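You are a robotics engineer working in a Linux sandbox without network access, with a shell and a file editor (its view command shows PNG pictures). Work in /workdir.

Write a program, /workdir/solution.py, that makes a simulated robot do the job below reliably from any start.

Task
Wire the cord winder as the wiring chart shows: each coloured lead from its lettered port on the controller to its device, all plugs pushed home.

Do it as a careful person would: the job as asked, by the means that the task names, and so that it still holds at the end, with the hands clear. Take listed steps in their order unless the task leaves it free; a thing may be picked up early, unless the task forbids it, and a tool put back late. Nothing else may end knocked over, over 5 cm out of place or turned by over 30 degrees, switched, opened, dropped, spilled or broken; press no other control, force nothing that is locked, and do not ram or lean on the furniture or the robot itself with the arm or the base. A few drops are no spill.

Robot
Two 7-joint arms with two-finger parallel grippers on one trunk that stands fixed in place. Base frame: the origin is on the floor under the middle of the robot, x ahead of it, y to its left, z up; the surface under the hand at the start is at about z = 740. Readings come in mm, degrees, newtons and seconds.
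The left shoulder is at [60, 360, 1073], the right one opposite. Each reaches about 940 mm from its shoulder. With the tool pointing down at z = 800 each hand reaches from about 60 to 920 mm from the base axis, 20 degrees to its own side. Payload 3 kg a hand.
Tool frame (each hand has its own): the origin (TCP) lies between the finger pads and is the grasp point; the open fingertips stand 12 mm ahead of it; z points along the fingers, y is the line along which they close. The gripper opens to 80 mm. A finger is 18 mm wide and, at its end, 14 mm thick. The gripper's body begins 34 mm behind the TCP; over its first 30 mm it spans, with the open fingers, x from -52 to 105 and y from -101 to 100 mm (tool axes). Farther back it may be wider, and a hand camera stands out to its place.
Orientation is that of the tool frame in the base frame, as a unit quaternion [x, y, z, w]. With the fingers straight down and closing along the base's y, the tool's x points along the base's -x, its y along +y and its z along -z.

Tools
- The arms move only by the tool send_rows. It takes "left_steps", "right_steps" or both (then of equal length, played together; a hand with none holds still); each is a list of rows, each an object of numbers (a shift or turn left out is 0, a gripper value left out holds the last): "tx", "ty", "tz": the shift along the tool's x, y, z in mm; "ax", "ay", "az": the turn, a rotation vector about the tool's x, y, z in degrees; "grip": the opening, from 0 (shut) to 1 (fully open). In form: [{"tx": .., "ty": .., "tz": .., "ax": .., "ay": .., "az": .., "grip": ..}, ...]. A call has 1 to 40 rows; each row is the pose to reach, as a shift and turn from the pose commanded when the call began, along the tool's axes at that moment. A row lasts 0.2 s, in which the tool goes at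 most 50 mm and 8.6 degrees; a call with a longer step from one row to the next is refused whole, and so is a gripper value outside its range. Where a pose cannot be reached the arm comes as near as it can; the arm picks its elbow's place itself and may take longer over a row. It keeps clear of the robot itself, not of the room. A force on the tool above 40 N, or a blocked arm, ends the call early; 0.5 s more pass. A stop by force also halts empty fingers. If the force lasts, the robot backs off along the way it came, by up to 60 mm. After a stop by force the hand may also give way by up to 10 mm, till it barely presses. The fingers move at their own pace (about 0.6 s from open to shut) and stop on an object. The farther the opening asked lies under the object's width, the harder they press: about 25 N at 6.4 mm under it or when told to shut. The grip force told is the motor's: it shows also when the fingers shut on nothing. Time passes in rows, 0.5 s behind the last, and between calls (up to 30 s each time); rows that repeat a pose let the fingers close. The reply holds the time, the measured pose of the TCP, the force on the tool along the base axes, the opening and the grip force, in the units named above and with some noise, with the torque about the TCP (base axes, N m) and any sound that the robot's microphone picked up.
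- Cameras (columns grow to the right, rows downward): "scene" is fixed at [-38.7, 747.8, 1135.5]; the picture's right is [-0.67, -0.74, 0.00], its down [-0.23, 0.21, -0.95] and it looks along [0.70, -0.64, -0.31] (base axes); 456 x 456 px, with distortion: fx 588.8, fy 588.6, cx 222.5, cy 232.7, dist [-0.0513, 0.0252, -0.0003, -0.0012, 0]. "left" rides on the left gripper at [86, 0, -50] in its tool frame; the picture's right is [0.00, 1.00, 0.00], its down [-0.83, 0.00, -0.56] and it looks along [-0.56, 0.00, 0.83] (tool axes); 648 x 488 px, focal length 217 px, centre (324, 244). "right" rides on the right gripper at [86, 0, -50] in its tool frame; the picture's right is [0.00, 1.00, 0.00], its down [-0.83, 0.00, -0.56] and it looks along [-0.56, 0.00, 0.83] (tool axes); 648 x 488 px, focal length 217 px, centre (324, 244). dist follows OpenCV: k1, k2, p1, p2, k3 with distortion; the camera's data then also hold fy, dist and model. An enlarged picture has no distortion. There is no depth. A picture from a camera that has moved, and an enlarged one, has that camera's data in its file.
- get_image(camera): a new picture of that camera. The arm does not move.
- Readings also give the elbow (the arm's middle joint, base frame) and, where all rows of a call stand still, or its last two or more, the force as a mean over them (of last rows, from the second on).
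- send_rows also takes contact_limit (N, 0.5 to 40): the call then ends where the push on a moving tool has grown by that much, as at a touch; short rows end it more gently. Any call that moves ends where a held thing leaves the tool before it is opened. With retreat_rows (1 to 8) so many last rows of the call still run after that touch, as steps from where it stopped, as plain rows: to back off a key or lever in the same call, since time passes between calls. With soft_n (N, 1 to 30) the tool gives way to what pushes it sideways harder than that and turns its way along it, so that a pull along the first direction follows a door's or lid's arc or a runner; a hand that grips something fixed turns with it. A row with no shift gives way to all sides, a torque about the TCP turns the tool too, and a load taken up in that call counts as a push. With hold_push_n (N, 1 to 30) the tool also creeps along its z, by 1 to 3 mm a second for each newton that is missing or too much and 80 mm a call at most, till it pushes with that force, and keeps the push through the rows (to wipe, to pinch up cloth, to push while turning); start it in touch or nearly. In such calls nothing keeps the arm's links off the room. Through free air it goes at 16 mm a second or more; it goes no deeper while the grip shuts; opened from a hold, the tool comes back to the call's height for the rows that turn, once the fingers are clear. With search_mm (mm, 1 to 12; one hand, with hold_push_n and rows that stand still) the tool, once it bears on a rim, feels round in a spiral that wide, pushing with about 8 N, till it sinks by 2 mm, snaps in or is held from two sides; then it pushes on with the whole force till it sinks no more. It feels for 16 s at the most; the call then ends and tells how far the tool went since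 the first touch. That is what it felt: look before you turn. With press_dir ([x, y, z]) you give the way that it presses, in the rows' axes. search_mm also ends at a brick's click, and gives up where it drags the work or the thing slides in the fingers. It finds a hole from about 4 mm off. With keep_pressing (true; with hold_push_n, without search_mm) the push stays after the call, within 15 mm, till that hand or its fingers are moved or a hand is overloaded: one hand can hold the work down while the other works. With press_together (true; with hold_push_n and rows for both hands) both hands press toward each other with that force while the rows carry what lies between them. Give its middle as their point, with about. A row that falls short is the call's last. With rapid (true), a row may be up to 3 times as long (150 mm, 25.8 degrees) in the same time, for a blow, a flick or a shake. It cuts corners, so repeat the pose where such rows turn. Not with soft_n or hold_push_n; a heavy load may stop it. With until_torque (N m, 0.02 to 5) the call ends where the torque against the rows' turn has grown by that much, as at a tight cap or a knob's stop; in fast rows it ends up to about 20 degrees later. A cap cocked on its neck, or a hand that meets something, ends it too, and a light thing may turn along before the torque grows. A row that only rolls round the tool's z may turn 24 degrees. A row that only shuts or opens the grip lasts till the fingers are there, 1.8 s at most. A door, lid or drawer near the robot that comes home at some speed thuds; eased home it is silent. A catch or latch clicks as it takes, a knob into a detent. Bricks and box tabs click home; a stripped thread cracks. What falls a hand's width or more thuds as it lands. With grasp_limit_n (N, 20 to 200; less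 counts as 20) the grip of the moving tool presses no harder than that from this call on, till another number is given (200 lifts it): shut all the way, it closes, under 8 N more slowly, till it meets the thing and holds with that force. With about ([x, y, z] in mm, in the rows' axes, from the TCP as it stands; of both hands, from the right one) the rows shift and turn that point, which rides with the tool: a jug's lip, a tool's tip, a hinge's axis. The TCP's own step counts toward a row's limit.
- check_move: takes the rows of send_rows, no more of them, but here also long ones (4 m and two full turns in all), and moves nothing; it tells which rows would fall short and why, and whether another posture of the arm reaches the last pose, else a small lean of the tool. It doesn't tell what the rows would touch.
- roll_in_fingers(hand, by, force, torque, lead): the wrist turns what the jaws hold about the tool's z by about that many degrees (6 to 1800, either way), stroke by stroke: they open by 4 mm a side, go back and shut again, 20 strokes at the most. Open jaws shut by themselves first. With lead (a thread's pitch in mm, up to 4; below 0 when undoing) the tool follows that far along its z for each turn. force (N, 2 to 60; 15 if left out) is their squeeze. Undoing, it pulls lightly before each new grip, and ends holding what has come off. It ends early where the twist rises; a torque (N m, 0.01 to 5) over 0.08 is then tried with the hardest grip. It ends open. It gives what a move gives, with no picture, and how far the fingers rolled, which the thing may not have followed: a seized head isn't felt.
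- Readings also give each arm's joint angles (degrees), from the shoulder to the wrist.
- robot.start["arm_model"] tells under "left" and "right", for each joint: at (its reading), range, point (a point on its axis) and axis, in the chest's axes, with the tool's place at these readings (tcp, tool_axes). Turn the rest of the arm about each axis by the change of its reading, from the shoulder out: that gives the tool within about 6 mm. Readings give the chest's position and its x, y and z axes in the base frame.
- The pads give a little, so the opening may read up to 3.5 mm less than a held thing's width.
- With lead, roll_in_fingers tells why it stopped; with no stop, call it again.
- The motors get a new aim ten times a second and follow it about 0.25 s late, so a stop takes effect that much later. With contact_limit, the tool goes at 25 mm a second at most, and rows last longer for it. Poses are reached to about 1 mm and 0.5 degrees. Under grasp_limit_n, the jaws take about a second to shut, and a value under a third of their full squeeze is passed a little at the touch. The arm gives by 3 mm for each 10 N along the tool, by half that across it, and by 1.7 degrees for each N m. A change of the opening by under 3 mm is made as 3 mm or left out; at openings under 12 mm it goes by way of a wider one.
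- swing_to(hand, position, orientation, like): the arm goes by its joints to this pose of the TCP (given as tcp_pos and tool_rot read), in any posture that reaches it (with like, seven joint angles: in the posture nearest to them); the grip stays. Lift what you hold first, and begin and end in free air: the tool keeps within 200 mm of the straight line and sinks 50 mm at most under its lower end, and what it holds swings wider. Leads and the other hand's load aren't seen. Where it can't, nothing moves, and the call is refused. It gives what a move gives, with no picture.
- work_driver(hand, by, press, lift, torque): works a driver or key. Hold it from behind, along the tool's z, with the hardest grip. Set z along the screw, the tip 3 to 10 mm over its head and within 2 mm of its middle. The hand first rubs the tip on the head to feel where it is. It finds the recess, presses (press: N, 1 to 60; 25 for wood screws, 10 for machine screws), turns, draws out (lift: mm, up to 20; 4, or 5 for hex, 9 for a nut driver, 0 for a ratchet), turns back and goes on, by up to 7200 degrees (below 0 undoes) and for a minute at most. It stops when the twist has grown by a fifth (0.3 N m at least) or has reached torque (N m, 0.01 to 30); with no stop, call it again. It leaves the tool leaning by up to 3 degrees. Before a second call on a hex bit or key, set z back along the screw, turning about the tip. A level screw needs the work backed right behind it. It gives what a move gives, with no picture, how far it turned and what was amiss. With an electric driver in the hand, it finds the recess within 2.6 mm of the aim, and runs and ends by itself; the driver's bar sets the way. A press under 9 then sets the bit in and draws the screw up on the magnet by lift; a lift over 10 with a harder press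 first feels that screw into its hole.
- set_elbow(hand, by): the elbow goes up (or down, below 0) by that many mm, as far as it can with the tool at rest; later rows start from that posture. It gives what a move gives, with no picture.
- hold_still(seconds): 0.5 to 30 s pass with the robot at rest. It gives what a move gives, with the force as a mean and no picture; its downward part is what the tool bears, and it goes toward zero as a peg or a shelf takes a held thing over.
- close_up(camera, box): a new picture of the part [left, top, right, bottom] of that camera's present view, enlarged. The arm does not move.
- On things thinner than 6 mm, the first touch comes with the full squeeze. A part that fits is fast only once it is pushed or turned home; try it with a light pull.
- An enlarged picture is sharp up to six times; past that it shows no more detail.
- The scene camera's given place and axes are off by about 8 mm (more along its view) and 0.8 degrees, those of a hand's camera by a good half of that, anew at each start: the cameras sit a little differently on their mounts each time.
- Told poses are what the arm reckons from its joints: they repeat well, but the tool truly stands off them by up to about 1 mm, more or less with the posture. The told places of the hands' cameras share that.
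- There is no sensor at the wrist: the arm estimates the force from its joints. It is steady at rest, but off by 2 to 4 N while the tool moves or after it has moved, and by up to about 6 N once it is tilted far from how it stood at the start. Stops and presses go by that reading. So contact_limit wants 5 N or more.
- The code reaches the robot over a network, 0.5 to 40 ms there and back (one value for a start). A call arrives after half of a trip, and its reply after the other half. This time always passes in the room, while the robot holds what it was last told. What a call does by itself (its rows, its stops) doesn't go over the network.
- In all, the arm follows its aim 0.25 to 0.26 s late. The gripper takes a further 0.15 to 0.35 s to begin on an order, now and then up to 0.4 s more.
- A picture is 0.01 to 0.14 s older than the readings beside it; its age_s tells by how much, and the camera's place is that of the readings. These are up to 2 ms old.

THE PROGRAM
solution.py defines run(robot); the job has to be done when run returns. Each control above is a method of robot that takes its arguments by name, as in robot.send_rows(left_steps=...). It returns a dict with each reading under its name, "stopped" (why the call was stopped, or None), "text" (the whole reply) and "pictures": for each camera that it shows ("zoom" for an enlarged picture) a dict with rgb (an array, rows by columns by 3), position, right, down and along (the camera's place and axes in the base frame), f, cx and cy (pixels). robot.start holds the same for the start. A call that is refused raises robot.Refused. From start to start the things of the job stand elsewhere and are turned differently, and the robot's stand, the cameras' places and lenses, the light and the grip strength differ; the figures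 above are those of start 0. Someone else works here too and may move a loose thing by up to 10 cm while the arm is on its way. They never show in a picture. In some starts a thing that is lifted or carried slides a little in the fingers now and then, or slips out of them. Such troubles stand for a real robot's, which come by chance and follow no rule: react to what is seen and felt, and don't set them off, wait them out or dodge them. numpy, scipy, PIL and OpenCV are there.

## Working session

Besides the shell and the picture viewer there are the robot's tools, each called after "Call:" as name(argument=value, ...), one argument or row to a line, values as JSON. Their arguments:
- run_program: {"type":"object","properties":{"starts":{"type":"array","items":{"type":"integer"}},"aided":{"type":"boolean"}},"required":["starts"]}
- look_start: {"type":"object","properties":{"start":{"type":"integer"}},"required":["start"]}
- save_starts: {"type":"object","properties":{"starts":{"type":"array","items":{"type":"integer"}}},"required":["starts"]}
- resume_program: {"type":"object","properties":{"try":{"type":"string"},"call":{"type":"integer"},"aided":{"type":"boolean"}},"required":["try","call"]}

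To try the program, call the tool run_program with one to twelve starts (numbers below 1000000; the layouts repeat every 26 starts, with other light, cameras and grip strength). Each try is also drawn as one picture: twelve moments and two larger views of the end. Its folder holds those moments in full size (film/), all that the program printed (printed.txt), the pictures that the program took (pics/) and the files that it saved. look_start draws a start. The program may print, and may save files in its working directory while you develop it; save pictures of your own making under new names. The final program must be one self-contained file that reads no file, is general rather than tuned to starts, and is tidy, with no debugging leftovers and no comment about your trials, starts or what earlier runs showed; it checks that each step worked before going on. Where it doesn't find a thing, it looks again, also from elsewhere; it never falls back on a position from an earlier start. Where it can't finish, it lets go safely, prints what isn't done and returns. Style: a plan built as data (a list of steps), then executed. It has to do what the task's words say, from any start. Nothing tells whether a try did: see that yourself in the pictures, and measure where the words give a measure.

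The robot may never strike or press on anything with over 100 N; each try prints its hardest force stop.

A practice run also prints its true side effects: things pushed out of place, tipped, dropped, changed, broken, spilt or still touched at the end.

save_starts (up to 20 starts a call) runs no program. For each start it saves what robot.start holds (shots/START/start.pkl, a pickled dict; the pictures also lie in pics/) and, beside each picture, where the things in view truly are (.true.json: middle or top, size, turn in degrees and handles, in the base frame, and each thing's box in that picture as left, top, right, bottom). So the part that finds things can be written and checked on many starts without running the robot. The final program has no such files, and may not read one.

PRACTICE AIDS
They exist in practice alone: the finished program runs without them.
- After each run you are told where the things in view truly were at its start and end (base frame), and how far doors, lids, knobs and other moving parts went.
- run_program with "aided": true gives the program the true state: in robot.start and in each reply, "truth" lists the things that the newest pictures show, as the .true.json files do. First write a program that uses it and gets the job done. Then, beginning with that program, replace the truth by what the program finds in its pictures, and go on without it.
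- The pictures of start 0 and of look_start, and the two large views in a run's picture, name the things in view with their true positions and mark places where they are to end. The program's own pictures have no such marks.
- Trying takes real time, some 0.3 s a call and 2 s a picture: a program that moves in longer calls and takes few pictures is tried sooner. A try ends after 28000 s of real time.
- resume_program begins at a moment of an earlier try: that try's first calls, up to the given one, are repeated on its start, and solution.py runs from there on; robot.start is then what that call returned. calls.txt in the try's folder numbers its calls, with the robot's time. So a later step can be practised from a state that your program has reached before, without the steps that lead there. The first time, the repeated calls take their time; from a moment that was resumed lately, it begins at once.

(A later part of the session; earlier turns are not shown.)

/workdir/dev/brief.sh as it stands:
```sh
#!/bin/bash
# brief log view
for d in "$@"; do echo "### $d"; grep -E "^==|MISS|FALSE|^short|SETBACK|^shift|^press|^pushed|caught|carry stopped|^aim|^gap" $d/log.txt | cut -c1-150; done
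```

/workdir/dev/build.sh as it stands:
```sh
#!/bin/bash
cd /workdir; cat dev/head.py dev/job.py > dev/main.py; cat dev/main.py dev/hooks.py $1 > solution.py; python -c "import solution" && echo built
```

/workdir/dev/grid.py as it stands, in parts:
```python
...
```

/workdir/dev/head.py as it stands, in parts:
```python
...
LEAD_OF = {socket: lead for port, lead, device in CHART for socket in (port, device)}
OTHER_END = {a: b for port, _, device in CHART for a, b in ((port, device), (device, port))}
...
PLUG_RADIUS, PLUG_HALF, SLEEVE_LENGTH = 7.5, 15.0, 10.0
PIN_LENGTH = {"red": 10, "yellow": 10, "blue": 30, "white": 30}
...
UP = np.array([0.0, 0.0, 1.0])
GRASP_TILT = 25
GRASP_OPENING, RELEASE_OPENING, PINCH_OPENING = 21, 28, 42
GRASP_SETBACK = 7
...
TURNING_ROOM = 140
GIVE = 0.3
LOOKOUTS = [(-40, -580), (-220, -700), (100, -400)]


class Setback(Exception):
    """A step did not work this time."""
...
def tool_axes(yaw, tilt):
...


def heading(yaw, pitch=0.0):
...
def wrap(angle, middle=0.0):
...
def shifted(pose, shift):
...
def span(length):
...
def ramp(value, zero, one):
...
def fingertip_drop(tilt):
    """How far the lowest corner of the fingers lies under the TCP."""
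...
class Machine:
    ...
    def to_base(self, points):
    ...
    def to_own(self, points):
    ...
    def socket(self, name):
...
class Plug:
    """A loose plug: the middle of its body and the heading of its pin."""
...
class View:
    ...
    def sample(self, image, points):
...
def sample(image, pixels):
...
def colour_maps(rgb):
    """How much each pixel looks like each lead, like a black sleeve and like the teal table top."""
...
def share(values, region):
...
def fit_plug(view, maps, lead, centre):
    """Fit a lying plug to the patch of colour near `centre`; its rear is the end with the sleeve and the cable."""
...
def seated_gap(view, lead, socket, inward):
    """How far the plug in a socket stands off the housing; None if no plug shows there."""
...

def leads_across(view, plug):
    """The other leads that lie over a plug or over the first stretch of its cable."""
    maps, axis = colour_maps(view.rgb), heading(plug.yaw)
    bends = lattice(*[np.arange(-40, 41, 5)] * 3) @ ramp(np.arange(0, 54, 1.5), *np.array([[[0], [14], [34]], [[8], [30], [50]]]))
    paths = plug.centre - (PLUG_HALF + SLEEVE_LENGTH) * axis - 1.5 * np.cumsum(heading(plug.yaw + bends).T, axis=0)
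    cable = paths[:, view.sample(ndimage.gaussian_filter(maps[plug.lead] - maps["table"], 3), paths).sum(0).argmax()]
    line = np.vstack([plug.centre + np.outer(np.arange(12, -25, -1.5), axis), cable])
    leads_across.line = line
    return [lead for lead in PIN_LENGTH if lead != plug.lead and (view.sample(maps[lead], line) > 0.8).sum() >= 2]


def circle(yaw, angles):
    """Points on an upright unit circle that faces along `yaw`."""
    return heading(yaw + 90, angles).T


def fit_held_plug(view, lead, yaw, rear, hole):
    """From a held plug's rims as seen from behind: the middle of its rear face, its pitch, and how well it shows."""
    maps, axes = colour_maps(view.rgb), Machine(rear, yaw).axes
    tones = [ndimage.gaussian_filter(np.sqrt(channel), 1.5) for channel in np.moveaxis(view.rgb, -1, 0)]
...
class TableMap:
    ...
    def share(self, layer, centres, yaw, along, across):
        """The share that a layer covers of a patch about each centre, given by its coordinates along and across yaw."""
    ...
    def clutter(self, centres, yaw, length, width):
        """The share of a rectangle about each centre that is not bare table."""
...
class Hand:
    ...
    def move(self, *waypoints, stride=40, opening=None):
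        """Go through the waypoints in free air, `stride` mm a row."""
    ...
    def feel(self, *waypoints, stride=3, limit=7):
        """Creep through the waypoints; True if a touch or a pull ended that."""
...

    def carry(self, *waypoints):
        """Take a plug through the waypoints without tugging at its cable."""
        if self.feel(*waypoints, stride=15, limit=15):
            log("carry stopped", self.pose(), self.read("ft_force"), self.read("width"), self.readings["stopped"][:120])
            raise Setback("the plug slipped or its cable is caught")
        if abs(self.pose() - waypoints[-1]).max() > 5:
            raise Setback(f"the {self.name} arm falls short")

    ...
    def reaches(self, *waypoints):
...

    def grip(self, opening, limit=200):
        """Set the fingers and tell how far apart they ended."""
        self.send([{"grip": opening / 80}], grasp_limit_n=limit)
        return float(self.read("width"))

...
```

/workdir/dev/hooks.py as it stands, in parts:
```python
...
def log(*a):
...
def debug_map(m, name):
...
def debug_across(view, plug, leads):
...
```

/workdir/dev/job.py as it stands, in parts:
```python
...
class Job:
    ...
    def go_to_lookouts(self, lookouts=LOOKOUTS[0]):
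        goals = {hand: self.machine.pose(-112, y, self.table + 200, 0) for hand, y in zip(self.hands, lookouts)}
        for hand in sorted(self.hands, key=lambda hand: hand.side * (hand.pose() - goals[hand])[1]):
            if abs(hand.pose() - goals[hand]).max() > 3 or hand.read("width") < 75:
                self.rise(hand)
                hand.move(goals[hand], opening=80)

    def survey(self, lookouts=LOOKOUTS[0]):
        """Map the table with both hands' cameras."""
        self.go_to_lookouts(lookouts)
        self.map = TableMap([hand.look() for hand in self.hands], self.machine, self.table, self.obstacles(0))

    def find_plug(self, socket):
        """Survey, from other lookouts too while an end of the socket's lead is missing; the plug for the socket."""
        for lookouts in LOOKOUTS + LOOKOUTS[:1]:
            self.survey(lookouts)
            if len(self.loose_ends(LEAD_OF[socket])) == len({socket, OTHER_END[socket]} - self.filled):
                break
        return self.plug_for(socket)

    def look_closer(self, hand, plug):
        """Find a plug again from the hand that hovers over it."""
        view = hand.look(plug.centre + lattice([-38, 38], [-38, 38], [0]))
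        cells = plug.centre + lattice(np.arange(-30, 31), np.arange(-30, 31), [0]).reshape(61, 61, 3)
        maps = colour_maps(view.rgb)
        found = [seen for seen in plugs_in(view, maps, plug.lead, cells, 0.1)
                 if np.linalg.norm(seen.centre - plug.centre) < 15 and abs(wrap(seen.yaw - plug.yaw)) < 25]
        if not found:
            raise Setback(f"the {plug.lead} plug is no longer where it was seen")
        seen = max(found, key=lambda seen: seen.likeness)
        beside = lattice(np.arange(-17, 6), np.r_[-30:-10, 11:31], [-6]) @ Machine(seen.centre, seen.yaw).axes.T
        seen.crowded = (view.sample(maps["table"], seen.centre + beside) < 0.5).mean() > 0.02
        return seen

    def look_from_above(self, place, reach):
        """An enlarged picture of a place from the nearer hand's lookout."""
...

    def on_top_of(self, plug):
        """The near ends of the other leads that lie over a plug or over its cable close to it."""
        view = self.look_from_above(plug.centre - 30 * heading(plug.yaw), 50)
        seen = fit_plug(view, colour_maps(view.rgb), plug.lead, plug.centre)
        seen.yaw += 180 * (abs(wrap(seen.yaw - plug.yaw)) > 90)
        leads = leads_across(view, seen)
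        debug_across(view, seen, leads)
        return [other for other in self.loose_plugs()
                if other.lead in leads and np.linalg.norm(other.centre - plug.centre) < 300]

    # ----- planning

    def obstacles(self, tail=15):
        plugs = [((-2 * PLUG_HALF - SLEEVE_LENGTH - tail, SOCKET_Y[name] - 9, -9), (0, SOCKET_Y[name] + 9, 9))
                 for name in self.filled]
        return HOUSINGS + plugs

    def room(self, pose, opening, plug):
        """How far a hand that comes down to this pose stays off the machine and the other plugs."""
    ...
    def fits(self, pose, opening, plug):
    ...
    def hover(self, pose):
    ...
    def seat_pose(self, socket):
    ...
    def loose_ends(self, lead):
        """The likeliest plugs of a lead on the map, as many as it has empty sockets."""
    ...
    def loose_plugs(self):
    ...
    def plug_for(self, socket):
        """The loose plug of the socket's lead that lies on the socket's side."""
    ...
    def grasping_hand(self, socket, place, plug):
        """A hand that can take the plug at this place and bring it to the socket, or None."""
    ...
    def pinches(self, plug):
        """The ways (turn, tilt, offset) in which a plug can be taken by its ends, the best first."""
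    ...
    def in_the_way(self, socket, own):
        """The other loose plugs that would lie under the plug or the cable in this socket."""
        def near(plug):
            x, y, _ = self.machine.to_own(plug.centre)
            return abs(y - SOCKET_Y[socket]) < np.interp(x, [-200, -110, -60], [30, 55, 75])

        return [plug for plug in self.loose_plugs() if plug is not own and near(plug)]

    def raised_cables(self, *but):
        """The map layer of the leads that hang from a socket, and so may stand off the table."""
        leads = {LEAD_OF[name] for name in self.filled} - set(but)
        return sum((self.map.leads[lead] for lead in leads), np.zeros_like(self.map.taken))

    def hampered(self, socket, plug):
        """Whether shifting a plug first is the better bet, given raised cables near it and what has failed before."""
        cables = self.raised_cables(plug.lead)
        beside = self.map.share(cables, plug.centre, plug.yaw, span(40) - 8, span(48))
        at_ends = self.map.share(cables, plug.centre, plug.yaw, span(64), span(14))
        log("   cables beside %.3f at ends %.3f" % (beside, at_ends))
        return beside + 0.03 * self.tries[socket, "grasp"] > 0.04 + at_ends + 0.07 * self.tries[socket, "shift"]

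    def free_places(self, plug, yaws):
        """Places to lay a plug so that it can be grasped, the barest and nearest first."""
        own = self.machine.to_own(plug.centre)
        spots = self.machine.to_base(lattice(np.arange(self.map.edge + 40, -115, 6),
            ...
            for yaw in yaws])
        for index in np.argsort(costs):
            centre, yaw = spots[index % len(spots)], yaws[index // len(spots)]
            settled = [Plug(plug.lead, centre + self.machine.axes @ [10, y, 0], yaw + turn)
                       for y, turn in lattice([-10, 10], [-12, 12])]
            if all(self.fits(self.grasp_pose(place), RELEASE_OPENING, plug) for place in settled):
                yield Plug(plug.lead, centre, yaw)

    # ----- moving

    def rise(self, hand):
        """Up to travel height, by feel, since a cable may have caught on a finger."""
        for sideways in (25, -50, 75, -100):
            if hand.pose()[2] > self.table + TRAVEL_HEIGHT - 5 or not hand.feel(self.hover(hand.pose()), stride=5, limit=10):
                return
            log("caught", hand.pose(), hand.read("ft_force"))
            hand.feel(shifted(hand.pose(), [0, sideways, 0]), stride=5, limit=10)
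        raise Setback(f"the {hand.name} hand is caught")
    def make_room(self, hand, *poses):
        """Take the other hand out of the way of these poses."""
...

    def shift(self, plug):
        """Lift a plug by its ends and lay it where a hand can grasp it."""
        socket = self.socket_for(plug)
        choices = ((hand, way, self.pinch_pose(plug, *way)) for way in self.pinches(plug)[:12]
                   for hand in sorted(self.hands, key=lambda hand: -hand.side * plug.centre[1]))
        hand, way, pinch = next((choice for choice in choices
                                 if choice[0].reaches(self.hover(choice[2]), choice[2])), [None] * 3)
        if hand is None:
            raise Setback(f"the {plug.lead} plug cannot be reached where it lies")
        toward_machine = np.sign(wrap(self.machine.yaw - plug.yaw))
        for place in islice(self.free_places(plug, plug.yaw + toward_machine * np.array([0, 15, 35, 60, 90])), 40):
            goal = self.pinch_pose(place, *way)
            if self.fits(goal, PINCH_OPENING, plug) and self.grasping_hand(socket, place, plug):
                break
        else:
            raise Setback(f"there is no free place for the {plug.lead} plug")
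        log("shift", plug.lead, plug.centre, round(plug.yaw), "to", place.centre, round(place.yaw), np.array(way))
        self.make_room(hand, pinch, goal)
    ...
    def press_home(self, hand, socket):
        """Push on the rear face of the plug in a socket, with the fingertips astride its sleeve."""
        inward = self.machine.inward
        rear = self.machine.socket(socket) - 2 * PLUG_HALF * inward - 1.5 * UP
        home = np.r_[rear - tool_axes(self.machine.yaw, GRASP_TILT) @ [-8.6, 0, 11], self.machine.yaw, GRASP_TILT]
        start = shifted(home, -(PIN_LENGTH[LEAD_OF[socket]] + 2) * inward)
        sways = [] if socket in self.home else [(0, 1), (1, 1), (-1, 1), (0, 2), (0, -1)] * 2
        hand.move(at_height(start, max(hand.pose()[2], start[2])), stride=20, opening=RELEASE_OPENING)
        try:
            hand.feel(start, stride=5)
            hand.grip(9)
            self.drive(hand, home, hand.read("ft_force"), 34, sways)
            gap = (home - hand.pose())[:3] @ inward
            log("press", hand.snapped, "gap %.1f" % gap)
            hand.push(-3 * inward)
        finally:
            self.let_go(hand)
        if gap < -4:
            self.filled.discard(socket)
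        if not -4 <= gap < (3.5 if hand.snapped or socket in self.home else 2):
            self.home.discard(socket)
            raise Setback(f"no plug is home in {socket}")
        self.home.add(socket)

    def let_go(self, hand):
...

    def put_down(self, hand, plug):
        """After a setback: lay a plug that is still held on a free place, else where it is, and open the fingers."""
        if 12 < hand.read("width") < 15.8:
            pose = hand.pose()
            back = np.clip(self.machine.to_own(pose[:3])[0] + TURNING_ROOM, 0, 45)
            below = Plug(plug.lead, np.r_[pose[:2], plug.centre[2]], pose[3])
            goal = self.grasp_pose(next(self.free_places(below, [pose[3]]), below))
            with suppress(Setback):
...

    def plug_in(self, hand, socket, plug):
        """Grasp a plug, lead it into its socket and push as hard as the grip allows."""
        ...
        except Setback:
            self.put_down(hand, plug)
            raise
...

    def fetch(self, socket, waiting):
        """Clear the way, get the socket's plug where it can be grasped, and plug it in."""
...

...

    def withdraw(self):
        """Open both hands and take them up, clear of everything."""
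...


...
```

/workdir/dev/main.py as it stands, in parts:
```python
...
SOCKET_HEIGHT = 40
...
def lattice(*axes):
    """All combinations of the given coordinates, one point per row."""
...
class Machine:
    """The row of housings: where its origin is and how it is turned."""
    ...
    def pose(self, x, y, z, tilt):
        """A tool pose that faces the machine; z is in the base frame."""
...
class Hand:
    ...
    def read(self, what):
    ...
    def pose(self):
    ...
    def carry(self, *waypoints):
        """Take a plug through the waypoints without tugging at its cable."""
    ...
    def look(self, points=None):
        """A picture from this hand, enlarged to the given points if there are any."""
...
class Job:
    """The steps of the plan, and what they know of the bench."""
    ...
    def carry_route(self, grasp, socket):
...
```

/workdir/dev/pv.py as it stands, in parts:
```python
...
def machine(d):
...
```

```bash
cd /workdir && awk '$1>=196 && $1<=216' runs/023_start43/calls.txt | tr '\n' ';'; head -3 runs/023_start43/log.txt; cat > dev/p2.py <<'E'


def resumed(robot, d, filled):
    """A Job set up from an earlier try's log."""
    import re
    text = open(d + "/log.txt").read()
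    line = next(l for l in text.splitlines() if l.startswith("Machine"))
    arrays = [np.array([float(x) for x in a.split(",")]) for a in re.findall(r"array\(\[(.*?)\]\)", line)]
    job = Job(robot)
    job.machine = Machine(arrays[0], float(re.search(r"float64\((.*?)\)", line).group(1)))
    job.table = arrays[0][2] - SOCKET_HEIGHT
    for i, h in enumerate(job.hands): h.camera_place, h.camera_swivel = arrays[1 + 2 * i], arrays[2 + 2 * i]
    job.filled, job.home = set(filled), set(filled)
    robot.start.setdefault("pictures", {})
    for h in job.hands:
        if h.name not in robot.start["pictures"]: robot.start["pictures"].update(robot.get_image(camera=h.name)["pictures"])
    return job
E
cp dev/p2.py dev/resumed.py; cat >> dev/p2.py <<'E'


def run(robot):
    job = resumed(robot, "/workdir/runs/023_start43", ["A", "C"])
    hand = job.hands[0]
    print(hand.pose(), hand.read("width"))
    def shots():
        hand.look(hand.pose()[:3] + lattice([-45, 45], [-45, 45], [-25, 0]))
    shots()
    for p in job.carry_route(hand.pose(), "sensor"):
        hand.carry(p); shots()
E
dev/build.sh dev/p2.py
```

```text
196 312.5 s send_rows;197 313.2 s send_rows;198 313.9 s send_rows;199 314.6 s send_rows;200 315.3 s send_rows;201 316.1 s send_rows;202 316.8 s send_rows;203 317.5 s send_rows;204 318.2 s send_rows;205 318.9 s send_rows;206 319.6 s send_rows;207 320.3 s send_rows;208 321.1 s send_rows;209 322.6 s send_rows;210 323.9 s send_rows;211 324.8 s send_rows;212 325.7 s send_rows;213 326.9 s send_rows;214 327.6 s send_rows;215 328.3 s send_rows;216 329.0 s send_rows;table 739.6536517916801 [np.float64(739.7581306967568), np.float64(739.8640355568393)]
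Machine(origin=array([787.7, 239.2, 779.8]), yaw=np.float64(-0.13620584349667983)) [(array([ 82.4,  -3.4, -50.6]), array([ 0.4, -0.3,  0.2])), (array([ 92.4,   6.5, -44.6]), array([-0. , -0.2,  0.1]))]
== A yellow [ 701.2 -218.5  747.3] -88 0.93 1.4 None of 8 t 53.0 []
built
```

```bash
cd /workdir && awk '$1>=168 && $1<=190' runs/023_start43/calls.txt | tr '\n' ';'
```

```text
168 268.2 s send_rows;169 269.3 s send_rows;170 275.8 s send_rows;171 277.1 s send_rows;172 277.1 s get_image;173 277.2 s get_image;174 278.4 s check_move;175 278.4 s close_up;176 282.5 s send_rows;177 283.8 s send_rows;178 283.8 s close_up;179 285.7 s send_rows;180 287.6 s send_rows;181 288.7 s send_rows;182 296.4 s send_rows;183 301.4 s send_rows;184 302.4 s send_rows;185 302.4 s close_up;186 304.5 s send_rows;187 306.0 s send_rows;188 306.7 s send_rows;189 307.4 s send_rows;190 308.2 s send_rows;
```

Call:
resume_program(
  try="runs/023_start43",
  call=181,
)

```text
start 43: the program ran to its end; ended at 298 s after 11 calls; force stops 0; side effects: white lead a is still touched; yellow lead is still touched; picture: runs/026_start43/film.png
truly, at the start (base frame, mm): red lead middle [730.0, -57.0, 743.0]; red plug middle [722.0, 220.0, 747.0], turned 2.0 degrees; red plug middle [736.0, -335.0, 747.0], turned -179.0 degrees; blue lead middle [673.0, -150.0, 744.0]; blue plug middle [655.0, 135.0, 747.0], turned -170.0 degrees; blue plug middle [680.0, -436.0, 747.0], turned 0.0 degrees; yellow lead middle [691.0, 59.0, 743.0]; yellow plug middle [683.0, 337.0, 747.0], turned 8.0 degrees; yellow plug middle [701.0, -219.0, 747.0], turned 4.0 degrees; white lead middle [666.0, -59.0, 744.0]; white plug middle [668.0, 228.0, 747.0], turned 2.0 degrees; white plug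 middle [660.0, -346.0, 747.0], turned 180.0 degrees
truly, at the end (base frame, mm): red lead middle [688.0, -102.0, 767.0]; red plug middle [772.0, -83.0, 780.0], turned 87.0 degrees; red plug middle [719.0, -315.0, 748.0], turned -178.0 degrees; blue lead middle [636.0, -109.0, 743.0]; blue plug middle [598.0, 174.0, 748.0], turned -2.0 degrees; blue plug middle [680.0, -393.0, 748.0], turned 14.0 degrees; yellow lead middle [633.0, 61.0, 776.0]; yellow plug middle [729.0, 153.0, 757.0], turned -170.0 degrees; yellow plug middle [772.0, 9.0, 780.0], turned -92.0 degrees; white lead middle [639.0, -63.0, 754.0]; white plug middle [663.0, 119.0, 811.0], turned -90.0 degrees; white plug middle [645.0, -340.0, 748.0], turned -179.0 degrees; red bobbin middle [677.0, -679.0, 766.0], turned -90.0 degrees; red bobbin middle [757.0, -679.0, 766.0], turned -90.0 degrees; wiring chart middle [1034.0, -160.0, 873.0], turned -73.0 degrees; gold bobbin middle [677.0, -747.0, 766.0], turned -90.0 degrees
[669.2 213.4 759.3  90.7  24.9] 13.5
```

```bash
cd /workdir && ls runs/026_start43/pics | grep png; python dev/grid.py dev/g.png 3 -r -s 0.6667 runs/023_start43/pics/209_zoom.png $(ls runs/026_start43/pics/*zoom.png)
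```

```text
214_left.png
215_right.png
216_zoom.png
218_zoom.png
220_zoom.png
222_zoom.png
225_zoom.png
```

View /workdir/dev/g.png

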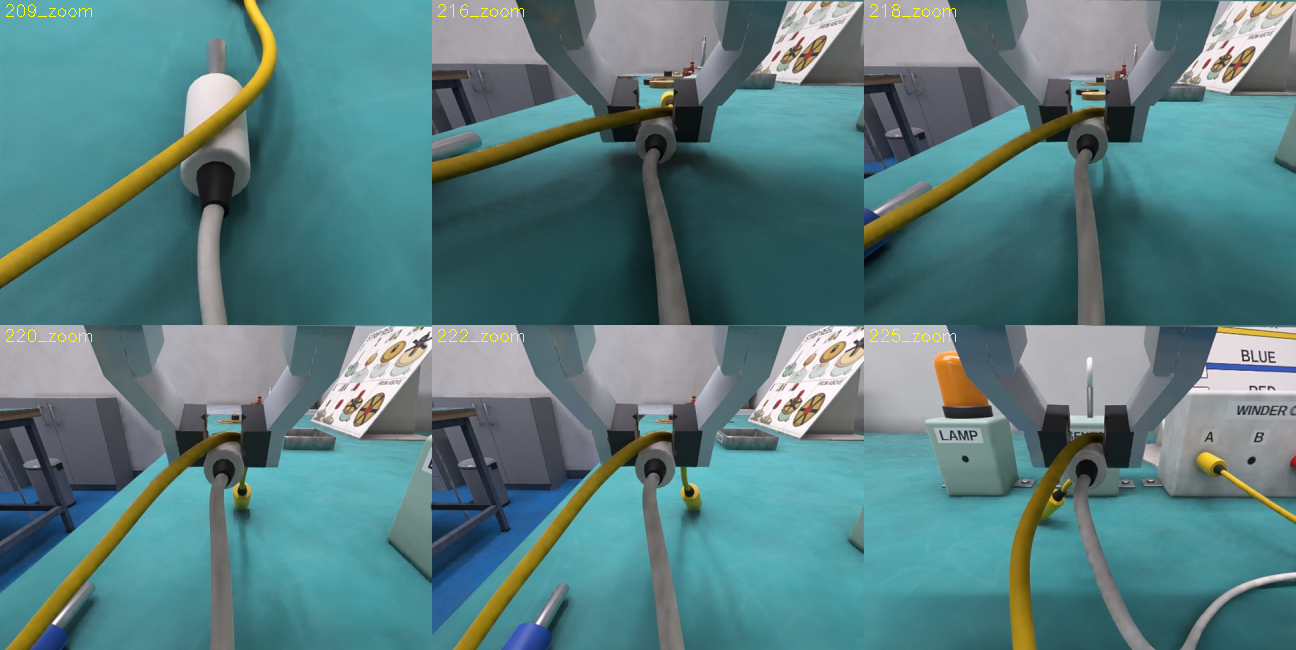

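```bash
cd /workdir && cp dev/head.py dev/head_v3.py && cp dev/job.py dev/job_v3.py && python - <<'E'
import re
h=open('dev/head.py').read(); j=open('dev/job.py').read()
def rep(s,a,b):
    assert s.count(a)==1,(s.count(a),a); return s.replace(a,b)

h=rep(h,"GRASP_OPENING, RELEASE_OPENING, PINCH_OPENING = 21, 28, 42","GRASP_OPENING, RELEASE_OPENING, CABLE_OPENING, PINCH_OPENING = 21, 28, 32, 42")
h=rep(h,"GIVE = 0.3\n","GIVE = 0.3\nEASY_POSTURE = [0, 0, 0, 125, 0, 50, 0]\n")
a=h.index("def leads_across"); b=h.index("def circle")
h=h[:a]+'''def leads_across(view, plug):
    """The other leads that lie over a plug or the first stretch of its cable, each with whether it touches the plug."""
    maps, axis = colour_maps(view.rgb), heading(plug.yaw)
    onsets = ramp(np.arange(0, 54, 1.5), np.c_[[0, 14, 34]], np.c_[[8, 30, 50]])
    bends = lattice(*[np.arange(-40, 41, 5)] * 3) @ onsets
    paths = plug.centre - (PLUG_HALF + SLEEVE_LENGTH) * axis - 1.5 * np.cumsum(heading(plug.yaw + bends).T, axis=0)
    cable = paths[:, view.sample(ndimage.gaussian_filter(maps[plug.lead] - maps["table"], 3), paths).sum(0).argmax()]
    leads = {}
    for lead in set(PIN_LENGTH) - {plug.lead}:
        front = 12 if lead == "white" else 14 + PIN_LENGTH[plug.lead]  # a bare pin looks white
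        line = np.vstack([plug.centre + np.outer(np.arange(front, -25, -1.5), axis), cable])
        around = Machine(plug.centre, plug.yaw).to_base(lattice(np.arange(-17, front), np.arange(-11, 12), [0]))
        leads_across.line = line
        if (view.sample(maps[lead], line) > 0.8).sum() >= 2:
            leads[lead] = (view.sample(maps[lead], around) > 0.8).sum() > 25
    return leads


'''+h[b:]
h=rep(h,'''    def grip(self, opening, limit=200):''','''    def untwist(self):
        """Bring the arm back into its easy posture, with the tool ending where it is."""
        with suppress(self.robot.Refused):
            self.readings = self.robot.swing_to(hand=self.name, position=self.read("tcp_pos").tolist(),
                                                orientation=self.read("tool_rot").tolist(), like=EASY_POSTURE)

    def grip(self, opening, limit=200):''')
h=rep(h,'''    def carry(self, *waypoints):
        """Take a plug through the waypoints without tugging at its cable."""
        if self.feel(*waypoints, stride=15, limit=15):''','''    def carry(self, *waypoints):
        """Take a plug through the waypoints without tugging at its cable."""
        if self.feel(*waypoints, stride=15, limit=15):''')

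j=rep(j,'''                hand.move(goals[hand], opening=80)
''','''                hand.move(goals[hand], opening=80)
        for hand in self.hands:
            if abs(hand.read("joint angles")[2]) > 75:
                log("untwist", hand.name, hand.read("joint angles"))
                hand.move(np.array([540, goals[hand][1], self.table + 260, 0, 0]))
                hand.untwist()
                hand.move(goals[hand])
''')
a=j.index("    def find_plug"); b=j.index("    def look_closer")
j=j[:a]+'''    def find_lead(self, socket):
        """Survey, from other lookouts too while an end of the socket's lead is missing."""
        for lookouts in LOOKOUTS + LOOKOUTS[:1]:
            self.survey(lookouts)
            if len(self.loose_ends(LEAD_OF[socket])) == len({socket, OTHER_END[socket]} - self.filled):
                return

'''+j[b:]
a=j.index("    def on_top_of"); b=j.index("    # ----- planning")
j=j[:a]+'''    def leads_over(self, plug):
        view = self.look_from_above(plug.centre - 22 * heading(plug.yaw), 58)
        seen = fit_plug(view, colour_maps(view.rgb), plug.lead, plug.centre)
        seen.yaw += 180 * (abs(wrap(seen.yaw - plug.yaw)) > 90)
        leads = leads_across(view, seen)
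        debug_across(view, seen, leads)
        return leads

'''+j[b:]
j=rep(j,'''        return [plug for plug in self.loose_plugs() if plug is not own and near(plug)]
''','''        return [plug for plug in self.loose_plugs() if plug is not own and near(plug)]

    def first_in_turn(self, socket):
        """The least hindered of this socket and those whose plugs hinder it, and the leads that lie over its plug."""
        queue, options = [socket], []
        for name in queue:
            plug = self.plug_for(name)
            leads, in_front = self.leads_over(plug), self.in_the_way(name, plug)
            on_top = [other for other in self.loose_plugs()
                      if other.lead in leads and np.linalg.norm(other.centre - plug.centre) < 300]
            cost = len(leads) + 3 * sum(leads.values()) + 2 * len(in_front) + 1.5 * self.tries[name, "failed"]
            log("   option", name, cost, leads, [o.lead for o in in_front])
            options.append((cost, name, leads))
            if cost == 0:
                break
            queue += sorted(set(map(self.socket_for, in_front + on_top)) - set(queue))
        return min(options, key=lambda option: option[0])[1:]
''')
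j=rep(j,'''    # ----- moving
''','''    def cable_grips(self, lead, point):
        """Poses that take a lead's cable where it lies free, the nearest to a point first, with its heading there."""
        layer, yaws = self.map.leads[lead], np.arange(-90, 90, 15)
        cells = np.argwhere(layer)[::12] + [self.map.X[0], self.map.Y[0]]
        spots = self.machine.to_base(np.c_[cells, np.zeros(len(cells))])
        distances = abs(np.linalg.norm((spots - point)[:, :2], axis=1) - 25 * (self.tries[lead, "cable"] % 5))
        costs = np.concatenate([distances + 700 * self.map.clutter(spots, yaw, 26, CABLE_OPENING + 28)
                                - 300 * self.map.share(layer, spots, yaw, span(40), [0]) for yaw in yaws])
        for index in np.argsort(costs)[:np.count_nonzero(costs < 50)]:
            spot, yaw = spots[index % len(spots)], yaws[index // len(spots)]
            for turn in (0, -30, 30):
                facing = (yaw + turn + 90) % 180 - 90
                pose = np.r_[spot[:2], self.table + fingertip_drop(15) + 0.7, facing, 15]
                if self.fits(pose, CABLE_OPENING, None):
                    yield pose, yaw
                    break

    # ----- moving
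''')
j=rep(j,'''    def shift(self, plug):
''','''    def move_cable(self, lead, point, shift_for):
        """Lift a lead's cable near a point and lay it aside by `shift_for(place, heading of the cable)`."""
        choices = ((hand, pose, yaw) for pose, yaw in islice(self.cable_grips(lead, point), 0, 60, 6)
                   for hand in sorted(self.hands, key=lambda hand: -hand.side * pose[1]))
        hand, pose, yaw = next((choice for choice in choices
                                if choice[0].reaches(self.hover(choice[1]), choice[1])), [None] * 3)
        self.tries[lead, "cable"] += 1
        if hand is None:
            raise Setback(f"the {lead} lead cannot be reached where it lies")
        x, y, _ = self.machine.to_own(pose[:3] + shift_for(pose[:3], yaw))
        goal = np.r_[self.machine.to_base([max(x, self.map.edge + 20), y, 0])[:2], pose[2:]]
        log("cable", lead, "near", point, "at", pose, yaw, "to", goal)
        self.make_room(hand, pose, goal)
        hand.move(self.hover(pose), shifted(pose, 50 * UP), opening=CABLE_OPENING)
        hand.feel(pose)
        try:
            width = hand.grip(0, limit=20)
            log("cable width", width, hand.pose() - pose)
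            if not 1 < width < 6:
                raise Setback(f"the {lead} lead is not alone between the fingers")
            hand.feel(shifted(pose, 35 * UP), shifted(goal, 35 * UP), shifted(goal, 6 * UP), stride=15, limit=9)
            log("cable end", hand.pose() - goal, hand.read("width"), (hand.readings["stopped"] or "")[:100])
        finally:
            hand.grip(CABLE_OPENING)

    def uncover(self, plug, lead):
        """Take a lead off a plug, away from the machine and toward the plug's rear as far as its run allows."""
        wanted = -self.machine.inward - 0.5 * heading(plug.yaw)
        self.move_cable(lead, plug.centre, lambda _, yaw: 70 * heading(yaw + 90) * np.sign(heading(yaw + 90) @ wanted))

    def tow(self, plug):
        """Draw a plug away from the machine by its cable."""
        def pull(place, _):
            return 40 * (place - plug.centre) / np.linalg.norm(place - plug.centre) - 80 * self.machine.inward

        self.move_cable(plug.lead, plug.centre - 40 * heading(plug.yaw), pull)

    def shift(self, plug):
''')
j=rep(j,'''        """Lift a plug by its ends and lay it where a hand can grasp it."""''','''        """Lift a plug by its ends and lay it where a hand can grasp it; tow it if it cannot be lifted."""''')
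j=rep(j,'''        if hand is None:
            raise Setback(f"the {plug.lead} plug cannot be reached where it lies")
''','''        self.tries[socket, "pinch"] += 1
        if hand is None or self.tries[socket, "pinch"] % 4 == 0:
            return self.tow(plug)
''')
j=rep(j,'''        if gap < -4:
            self.filled.discard(socket)
        if not -4 <= gap < (3.5 if hand.snapped or socket in self.home else 2):''','''        if gap < -4 and not slipped:
            self.filled.discard(socket)
        if slipped or not -4 <= gap < (3.5 if hand.snapped or socket in self.home else 2):''')
j=rep(j,'''            gap = (home - hand.pose())[:3] @ inward
            log("press", hand.snapped, "gap %.1f" % gap)''','''            gap, *across = (home - hand.pose())[:3] @ self.machine.axes
            slipped = np.linalg.norm(across) > 5
            log("press", hand.snapped, "gap %.1f" % gap, np.array(across))''')
j=rep(j,'''    def put_down(self, hand, plug):
        """After a setback: lay a plug that is still held on a free place, else where it is, and open the fingers."""''','''    def put_down(self, hand, lead):
        """After a setback: lay a plug that is still held on a free place, else where it is, and open the fingers."""''')
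j=rep(j,"below = Plug(plug.lead, np.r_[pose[:2], plug.centre[2]], pose[3])","below = Plug(lead, np.r_[pose[:2], self.table + PLUG_RADIUS], pose[3])")
j=rep(j,"self.put_down(hand, plug)","self.put_down(hand, plug.lead)")
a=j.index("    def fetch"); b=j.index("    def withdraw")
j=j[:a]+'''    def advance(self, socket, leads):
        """The next move for a socket: uncover its plug, clear the way, get the plug within grasp, or plug it in."""
        plug = self.plug_for(socket)
        hand = self.grasping_hand(socket, plug, plug)
        covers = [lead for lead in sorted(leads) if leads[lead] and self.tries[socket, "uncover"] % 3 < 2]
        others = [other for other in self.in_the_way(socket, plug) if self.tries[socket, other.lead] < 2]
        log("==", socket, plug.lead, plug.centre, round(plug.yaw), round(plug.likeness, 2), round(plug.sense, 1), hand and hand.name, "of", len(self.map.plugs), "t", max(h.readings["time"] for h in self.hands), covers, [o.lead for o in others], "j3", [h.read("joint angles")[2].round() .item() for h in self.hands])
        debug_map(self.map, socket)
        self.tries[socket, "uncover"] += any(leads.values())
        if covers:
            self.uncover(plug, covers[0])
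        elif others:
            self.tries[socket, others[0].lead] += 1
            self.shift(others[0])
        elif hand is None or self.hampered(socket, plug) and self.pinches(plug):
            self.tries[socket, "shift"] += 1
            self.shift(plug)
        else:
            self.tries[socket, "grasp"] += 1
            self.plug_in(hand, socket, plug)

    def come_to(self, socket):
        """Bring a hand over the plug in a socket."""
        self.go_to_lookouts()
        seat = self.seat_pose(socket)
        hands = [hand for hand in self.hands if hand.reaches(self.hover(seat), seat)]
        if not hands:
            raise Setback(f"{socket} is out of reach")
        hand = max(hands, key=lambda hand: hand.side * seat[1])
        self.make_room(hand, seat)
        hand.move(self.hover(shifted(seat, -40 * self.machine.inward)), opening=RELEASE_OPENING)
        return hand

    def take_out(self, hand, socket):
        """Pull out a plug that does not go home, as with a cable under it, and lay it down for a new try."""
        seat = shifted(self.seat_pose(socket), -4 * self.machine.inward)
        hand.move(shifted(seat, 45 * tool_axes(*seat[3:])[:, 2] * -1), stride=20)
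        hand.feel(seat, stride=4)
        if 12 < hand.grip(0) < 15.8 and not hand.feel(shifted(seat, -50 * self.machine.inward), limit=30):
            self.filled.discard(socket)
            self.put_down(hand, LEAD_OF[socket])
        else:
            self.let_go(hand)
        log("take out", socket, socket in self.filled)

    def connect(self, socket):
        """Have the right plug pushed home in this socket, after any others that must go first."""
        for _ in range(20):
            if socket in self.home:
                return
            if socket in self.filled:
                self.tries[socket, "press"] += 1
                remedy = self.press_home if self.tries[socket, "press"] % 3 else self.take_out
                remedy(self.come_to(socket), socket)
                continue
            self.find_lead(socket)
            first, leads = self.first_in_turn(socket)
            try:
                self.advance(first, leads)
            except Setback:
                self.tries[first, "failed"] += 1
                raise
        raise Setback(f"the {LEAD_OF[socket]} plug does not stay where it can be grasped")

    def inspect(self, socket):
        """Look at a plug once more, and see to it if it stands off its housing or is gone."""
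        self.go_to_lookouts()
        place = self.machine.socket(socket)
        view = self.look_from_above(place - 30 * self.machine.inward, 40)
        gap = seated_gap(view, LEAD_OF[socket], place, self.machine.inward)
        if gap is not None:
            self.filled.add(socket)
        if socket in self.home and (gap is None or gap > 1.5):
            self.press_home(self.come_to(socket), socket)
        self.connect(socket)

'''+j[b:]
j=j.replace("45 * tool_axes(*seat[3:])[:, 2] * -1","-45 * tool_axes(*seat[3:])[:, 2]")
open('dev/head.py','w').write(h); open('dev/job.py','w').write(j)
E
sed -i 's/\^gap"/^gap|^cable|^untwist|^take"/' dev/brief.sh
cp dev/resumed.py dev/p2.py; cat >> dev/p2.py <<'E'


def run(robot):
    job = resumed(robot, "/workdir/runs/023_start43", ["A", "C"])
    for _ in range(3):
        try: job.connect("sensor"); break
        except Setback as e: log("SETBACK", e)
E
dev/build.sh dev/p2.py
```

```text
built
```

```bash
cd /workdir && cp dev/resumed.py dev/p2.py; cat >> dev/p2.py <<'E'


def run(robot):
    job = resumed(robot, "/workdir/runs/023_start43", ["A", "C"])
    for _ in range(3):
        job.find_lead("sensor")
        plug = job.plug_for("sensor"); leads = job.leads_over(plug); log(leads)
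        try: job.advance("sensor", leads)
        except Setback as e: log("SETBACK", e)
        if "sensor" in job.filled: break
    job.survey(); debug_map(job.map, "end")
E
dev/build.sh dev/p2.py
```

```text
built
```

Call:
resume_program(
  try="runs/023_start43",
  call=171,
)

```text
start 43: the program crashed; ended at 277 s after 4 calls; force stops 0; side effects: none; picture: runs/027_start43/film.png
truly, at the start (base frame, mm): red lead middle [730.0, -57.0, 743.0]; red plug middle [722.0, 220.0, 747.0], turned 2.0 degrees; red plug middle [736.0, -335.0, 747.0], turned -179.0 degrees; blue lead middle [673.0, -150.0, 744.0]; blue plug middle [655.0, 135.0, 747.0], turned -170.0 degrees; blue plug middle [680.0, -436.0, 747.0], turned 0.0 degrees; yellow lead middle [691.0, 59.0, 743.0]; yellow plug middle [683.0, 337.0, 747.0], turned 8.0 degrees; yellow plug middle [701.0, -219.0, 747.0], turned 4.0 degrees; white lead middle [666.0, -59.0, 744.0]; white plug middle [668.0, 228.0, 747.0], turned 2.0 degrees; white plug middle [660.0, -346.0, 747.0], turned 180.0 degrees
truly, at the end (base frame, mm): red lead middle [687.0, -104.0, 767.0]; red plug middle [772.0, -83.0, 780.0], turned 87.0 degrees; red plug middle [720.0, -315.0, 748.0], turned -178.0 degrees; blue lead middle [636.0, -109.0, 743.0]; blue plug middle [597.0, 174.0, 748.0], turned -3.0 degrees; blue plug middle [680.0, -393.0, 748.0], turned 14.0 degrees; yellow lead middle [643.0, 100.0, 756.0]; yellow plug middle [677.0, 328.0, 748.0], turned 6.0 degrees; yellow plug middle [772.0, 9.0, 780.0], turned -92.0 degrees; white lead middle [664.0, -59.0, 744.0]; white plug middle [668.0, 228.0, 748.0], turned 2.0 degrees; white plug middle [660.0, -346.0, 748.0], turned 180.0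 degrees; red bobbin middle [677.0, -679.0, 766.0], turned -90.0 degrees; red bobbin middle [757.0, -679.0, 766.0], turned -90.0 degrees; wiring chart middle [1034.0, -160.0, 873.0], turned -73.0 degrees; gold bobbin middle [677.0, -747.0, 766.0], turned -90.0 degrees
Traceback (most recent call last):
  File "solution.py", line 1309, in run
    job.find_lead("sensor")
    ~~~~~~~~~~~~~^^^^^^^^^^
  File "solution.py", line 666, in find_lead
    self.survey(lookouts)
    ~~~~~~~~~~~^^^^^^^^^^
  File "solution.py", line 1271, in _checked_survey
    if not _truth[-1]: return
           ~~~~~~^^^^
IndexError: list index out of range
```

```bash
cd /workdir && sed -i 's/    if not _truth\[-1\]: return/    if not _truth or not _truth[-1]: return/' dev/hooks.py && dev/build.sh dev/p2.py
```

```text
built
```

Call:
resume_program(
  try="runs/023_start43",
  call=171,
)

```text
start 43: the program ran to its end; ended at 358 s after 59 calls; force stops 0; side effects: none; picture: runs/028_start43/film.png
truly, at the start (base frame, mm): red lead middle [730.0, -57.0, 743.0]; red plug middle [722.0, 220.0, 747.0], turned 2.0 degrees; red plug middle [736.0, -335.0, 747.0], turned -179.0 degrees; blue lead middle [673.0, -150.0, 744.0]; blue plug middle [655.0, 135.0, 747.0], turned -170.0 degrees; blue plug middle [680.0, -436.0, 747.0], turned 0.0 degrees; yellow lead middle [691.0, 59.0, 743.0]; yellow plug middle [683.0, 337.0, 747.0], turned 8.0 degrees; yellow plug middle [701.0, -219.0, 747.0], turned 4.0 degrees; white lead middle [666.0, -59.0, 744.0]; white plug middle [668.0, 228.0, 747.0], turned 2.0 degrees; white plug middle [660.0, -346.0, 747.0], turned 180.0 degrees
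truly, at the end (base frame, mm): red lead middle [689.0, -99.0, 762.0]; red plug middle [772.0, -83.0, 780.0], turned 88.0 degrees; red plug middle [724.0, -315.0, 748.0], turned -179.0 degrees; blue lead middle [633.0, -110.0, 743.0]; blue plug middle [599.0, 172.0, 747.0], turned -6.0 degrees; blue plug middle [680.0, -393.0, 748.0], turned 25.0 degrees; yellow lead middle [622.0, 134.0, 753.0]; yellow plug middle [684.0, 361.0, 748.0], turned -31.0 degrees; yellow plug middle [772.0, 9.0, 780.0], turned -92.0 degrees; white lead middle [667.0, -64.0, 750.0]; white plug middle [782.0, 120.0, 780.0], turned -64.0 degrees; white plug middle [658.0, -339.0, 748.0], turned -178.0 degrees; red bobbin middle [677.0, -679.0, 766.0], turned -90.0 degrees; red bobbin middle [757.0, -679.0, 766.0], turned -90.0 degrees; wiring chart middle [1034.0, -160.0, 873.0], turned -73.0 degrees; gold bobbin middle [677.0, -747.0, 766.0], turned -90.0 degrees
```

```bash
cd /workdir && d=$(ls -d runs/*_start43 | tail -1); grep -v "drive" $d/log.txt | cut -c1-190; python dev/overs.py $d/over*.pkl
```

```text
   across white {'yellow': np.True_}
{'yellow': np.True_}
== sensor white [669.  219.  747.3] 90 0.76 0.6 left of 7 t 277.1 ['yellow'] [] j3 [-0.0, -9.0]
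cable yellow near [669.  219.  747.3] at [633.5 168.6 754.7  45.   15. ] 45 to [584.  218.1 754.7  45.   15. ]
cable width 2.1 [-0.4 -0.1 -0.1 -0.3  0.1]
cable end [ 0.1 -0.1  6.3  0.2  0.1] 3.0 
{}
== sensor white [670.2 218.5 747.3] 91 0.93 0.8 left of 7 t 304.4 [] [] j3 [-3.0, -9.0]
   cables beside 0.000 at ends 0.000
down left white seen [669.7 220.1 747.3] 91 0.72 1.0 crowded False touched False [-0.1 -0.2 -0.1  0.   0. ]
grasp width 13.5 43.8
aim sensor rear [-1.2 -0.1 -0.8] pitch 0.25 clarity 0.78 0.72 holes [array([ 0. ,  0.5, -0.6])]
enter depth 4.9 [-25.1   0.2   0.2   0.    0.4] [-0.1 -0.1  0.3] 
pushed True True
```

View /workdir/dev/g.png

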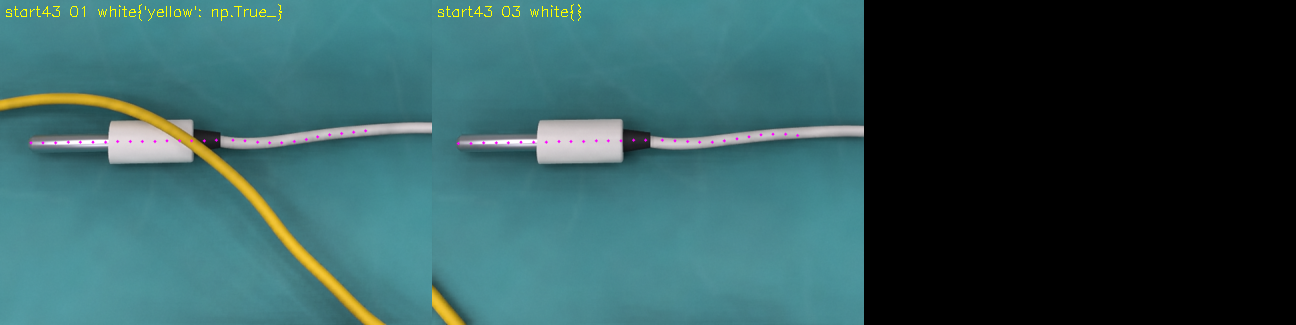

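```bash
cd /workdir && awk '$2>=355 && $2<=361' runs/023_start43/calls.txt | tr '\n' ';'; cp dev/resumed.py dev/p2.py; cat >> dev/p2.py <<'E'


def run(robot):
    job = resumed(robot, "/workdir/runs/023_start43", ["A", "C", "sensor"])
    job.home.discard("sensor"); job.tries["sensor", "press"] = 1
    for s in ("sensor", "lamp"):
        for _ in range(4):
            try: job.connect(s); break
            except Setback as e: log("SETBACK", e)
    job.survey(); debug_map(job.map, "end")
E
dev/build.sh dev/p2.py
```

```text
251 358.8 s send_rows;252 360.3 s send_rows;253 360.3 s get_image;254 360.3 s get_image;built
```

Call:
resume_program(
  try="runs/023_start43",
  call=252,
)

```text
start 43: the program crashed; ended at 415 s after 54 calls; force stops 0; side effects: white lead a is still touched; yellow lead is still touched; picture: runs/029_start43/film.png
truly, at the start (base frame, mm): red lead middle [730.0, -57.0, 743.0]; red plug middle [722.0, 220.0, 747.0], turned 2.0 degrees; red plug middle [736.0, -335.0, 747.0], turned -179.0 degrees; blue lead middle [673.0, -150.0, 744.0]; blue plug middle [655.0, 135.0, 747.0], turned -170.0 degrees; blue plug middle [680.0, -436.0, 747.0], turned 0.0 degrees; yellow lead middle [691.0, 59.0, 743.0]; yellow plug middle [683.0, 337.0, 747.0], turned 8.0 degrees; yellow plug middle [701.0, -219.0, 747.0], turned 4.0 degrees; white lead middle [666.0, -59.0, 744.0]; white plug middle [668.0, 228.0, 747.0], turned 2.0 degrees; white plug middle [660.0, -346.0, 747.0], turned 180.0 degrees
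truly, at the end (base frame, mm): red lead middle [689.0, -100.0, 764.0]; red plug middle [772.0, -83.0, 780.0], turned 87.0 degrees; red plug middle [720.0, -315.0, 748.0], turned -178.0 degrees; blue lead middle [634.0, -109.0, 743.0]; blue plug middle [598.0, 175.0, 748.0], turned -1.0 degrees; blue plug middle [680.0, -393.0, 748.0], turned 16.0 degrees; yellow lead middle [662.0, 69.0, 762.0]; yellow plug middle [741.0, 155.0, 748.0], turned -172.0 degrees; yellow plug middle [772.0, 9.0, 780.0], turned -93.0 degrees; white lead middle [645.0, -63.0, 751.0]; white plug middle [729.0, 118.0, 779.0], turned -85.0 degrees; white plug middle [656.0, -340.0, 748.0], turned -179.0 degrees; red bobbin middle [677.0, -679.0, 766.0], turned -90.0 degrees; red bobbin middle [757.0, -679.0, 766.0], turned -90.0 degrees; wiring chart middle [1034.0, -160.0, 873.0], turned -73.0 degrees; gold bobbin middle [677.0, -747.0, 766.0], turned -90.0 degrees
Traceback (most recent call last):
  File "solution.py", line 1311, in run
    try: job.connect(s); break
         ~~~~~~~~~~~^^^
  File "solution.py", line 1178, in connect
    remedy(self.come_to(socket), socket)
    ~~~~~~^^^^^^^^^^^^^^^^^^^^^^^^^^^^^^
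  File "solution.py", line 1165, in take_out
    self.put_down(hand, LEAD_OF[socket])
    ~~~~~~~~~~~~~^^^^^^^^^^^^^^^^^^^^^^^
  File "solution.py", line 1095, in put_down
    goal = self.grasp_pose(next(self.free_places(below, [pose[3]]), below))
                           ~~~~^^^^^^^^^^^^^^^^^^^^^^^^^^^^^^^^^^^^^^^^^^^
  File "solution.py", line 837, in free_places
    spots = self.machine.to_base(lattice(np.arange(self.map.edge + 40, -115, 6),
                                                   ^^^^^^^^^^^^^
AttributeError: 'NoneType' object has no attribute 'edge'
```

```bash
cd /workdir && d=$(ls -d runs/*_start43 | tail -1); grep -v "drive" $d/log.txt | cut -c1-190; python dev/overs.py $d/over*.pkl
```

```text
   unreachable [765.4 119.3 789.8  -0.1  25. ] right hand would fall short: row 2, 3 (row 2: the arm would meet the other arm; short by 66.0 mm and 4.0 degrees; no clear posture reaches the 
press False gap 3.3 [ 0.3 -6.9]
SETBACK no plug is home in sensor
   unreachable [765.4 119.3 789.8  -0.1  25. ] right hand would fall short: row 2, 3 (row 2: the arm would meet the other arm; short by 66.0 mm and 4.0 degrees; no clear posture reaches the Traceback (most recent call last):
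  File "/workdir/dev/overs.py", line 5, in <module>
    d=pickle.load(open(f,'rb')); v=View.__new__(View); v.__dict__.update(d); im=v.rgb.copy(); v.rgb=v.rgb.astype(np.float32)
                  ~~~~^^^^^^^^
FileNotFoundError: [Errno 2] No such file or directory: 'runs/029_start43/over*.pkl'
```

View /workdir/dev/g.png

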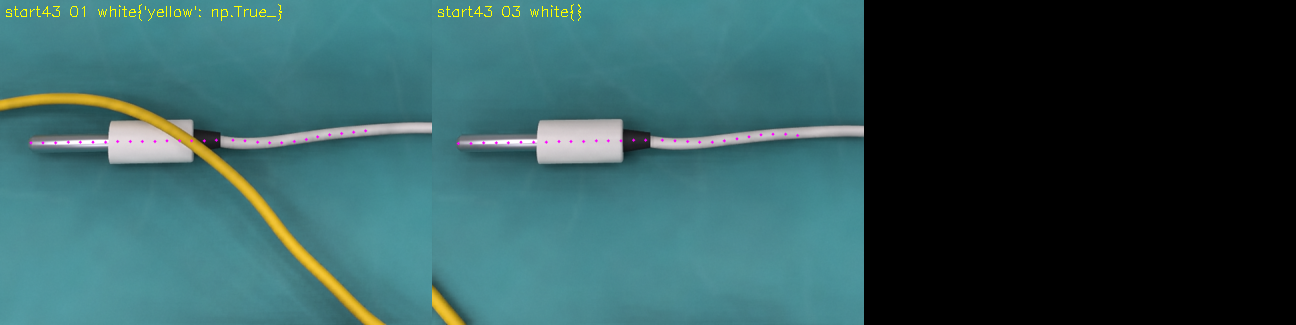

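```bash
cd /workdir && python - <<'E'
j=open('dev/job.py').read()
a='''        """Bring a hand over the plug in a socket."""
        self.go_to_lookouts()'''
assert a in j
j=j.replace(a,'''        """Bring a hand over the plug in a socket."""
        self.survey()''')
open('dev/job.py','w').write(j)
E
dev/build.sh dev/p2.py
```

```text
built
```

Call:
resume_program(
  try="runs/023_start43",
  call=252,
)

```text
start 43: the program ran to its end; ended at 622 s after 188 calls; force stops 0; side effects: none; picture: runs/030_start43/film.png
truly, at the start (base frame, mm): red lead middle [730.0, -57.0, 743.0]; red plug middle [722.0, 220.0, 747.0], turned 2.0 degrees; red plug middle [736.0, -335.0, 747.0], turned -179.0 degrees; blue lead middle [673.0, -150.0, 744.0]; blue plug middle [655.0, 135.0, 747.0], turned -170.0 degrees; blue plug middle [680.0, -436.0, 747.0], turned 0.0 degrees; yellow lead middle [691.0, 59.0, 743.0]; yellow plug middle [683.0, 337.0, 747.0], turned 8.0 degrees; yellow plug middle [701.0, -219.0, 747.0], turned 4.0 degrees; white lead middle [666.0, -59.0, 744.0]; white plug middle [668.0, 228.0, 747.0], turned 2.0 degrees; white plug middle [660.0, -346.0, 747.0], turned 180.0 degrees
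truly, at the end (base frame, mm): red lead middle [694.0, -95.0, 761.0]; red plug middle [772.0, -83.0, 780.0], turned 88.0 degrees; red plug middle [722.0, -315.0, 748.0], turned -179.0 degrees; blue lead middle [633.0, -109.0, 743.0]; blue plug middle [598.0, 174.0, 748.0], turned 1.0 degrees; blue plug middle [680.0, -393.0, 748.0], turned 28.0 degrees; yellow lead middle [708.0, 139.0, 762.0]; yellow plug middle [772.0, 240.0, 780.0], turned 90.0 degrees; yellow plug middle [772.0, 9.0, 780.0], turned -94.0 degrees; white lead middle [652.0, -64.0, 752.0]; white plug middle [782.0, 120.0, 780.0], turned -90.0 degrees; white plug middle [654.0, -340.0, 748.0], turned -179.0 degrees; red bobbin middle [677.0, -679.0, 766.0], turned -90.0 degrees; red bobbin middle [757.0, -679.0, 766.0], turned -90.0 degrees; wiring chart middle [1034.0, -160.0, 873.0], turned -73.0 degrees; gold bobbin middle [677.0, -747.0, 766.0], turned -90.0 degrees
```

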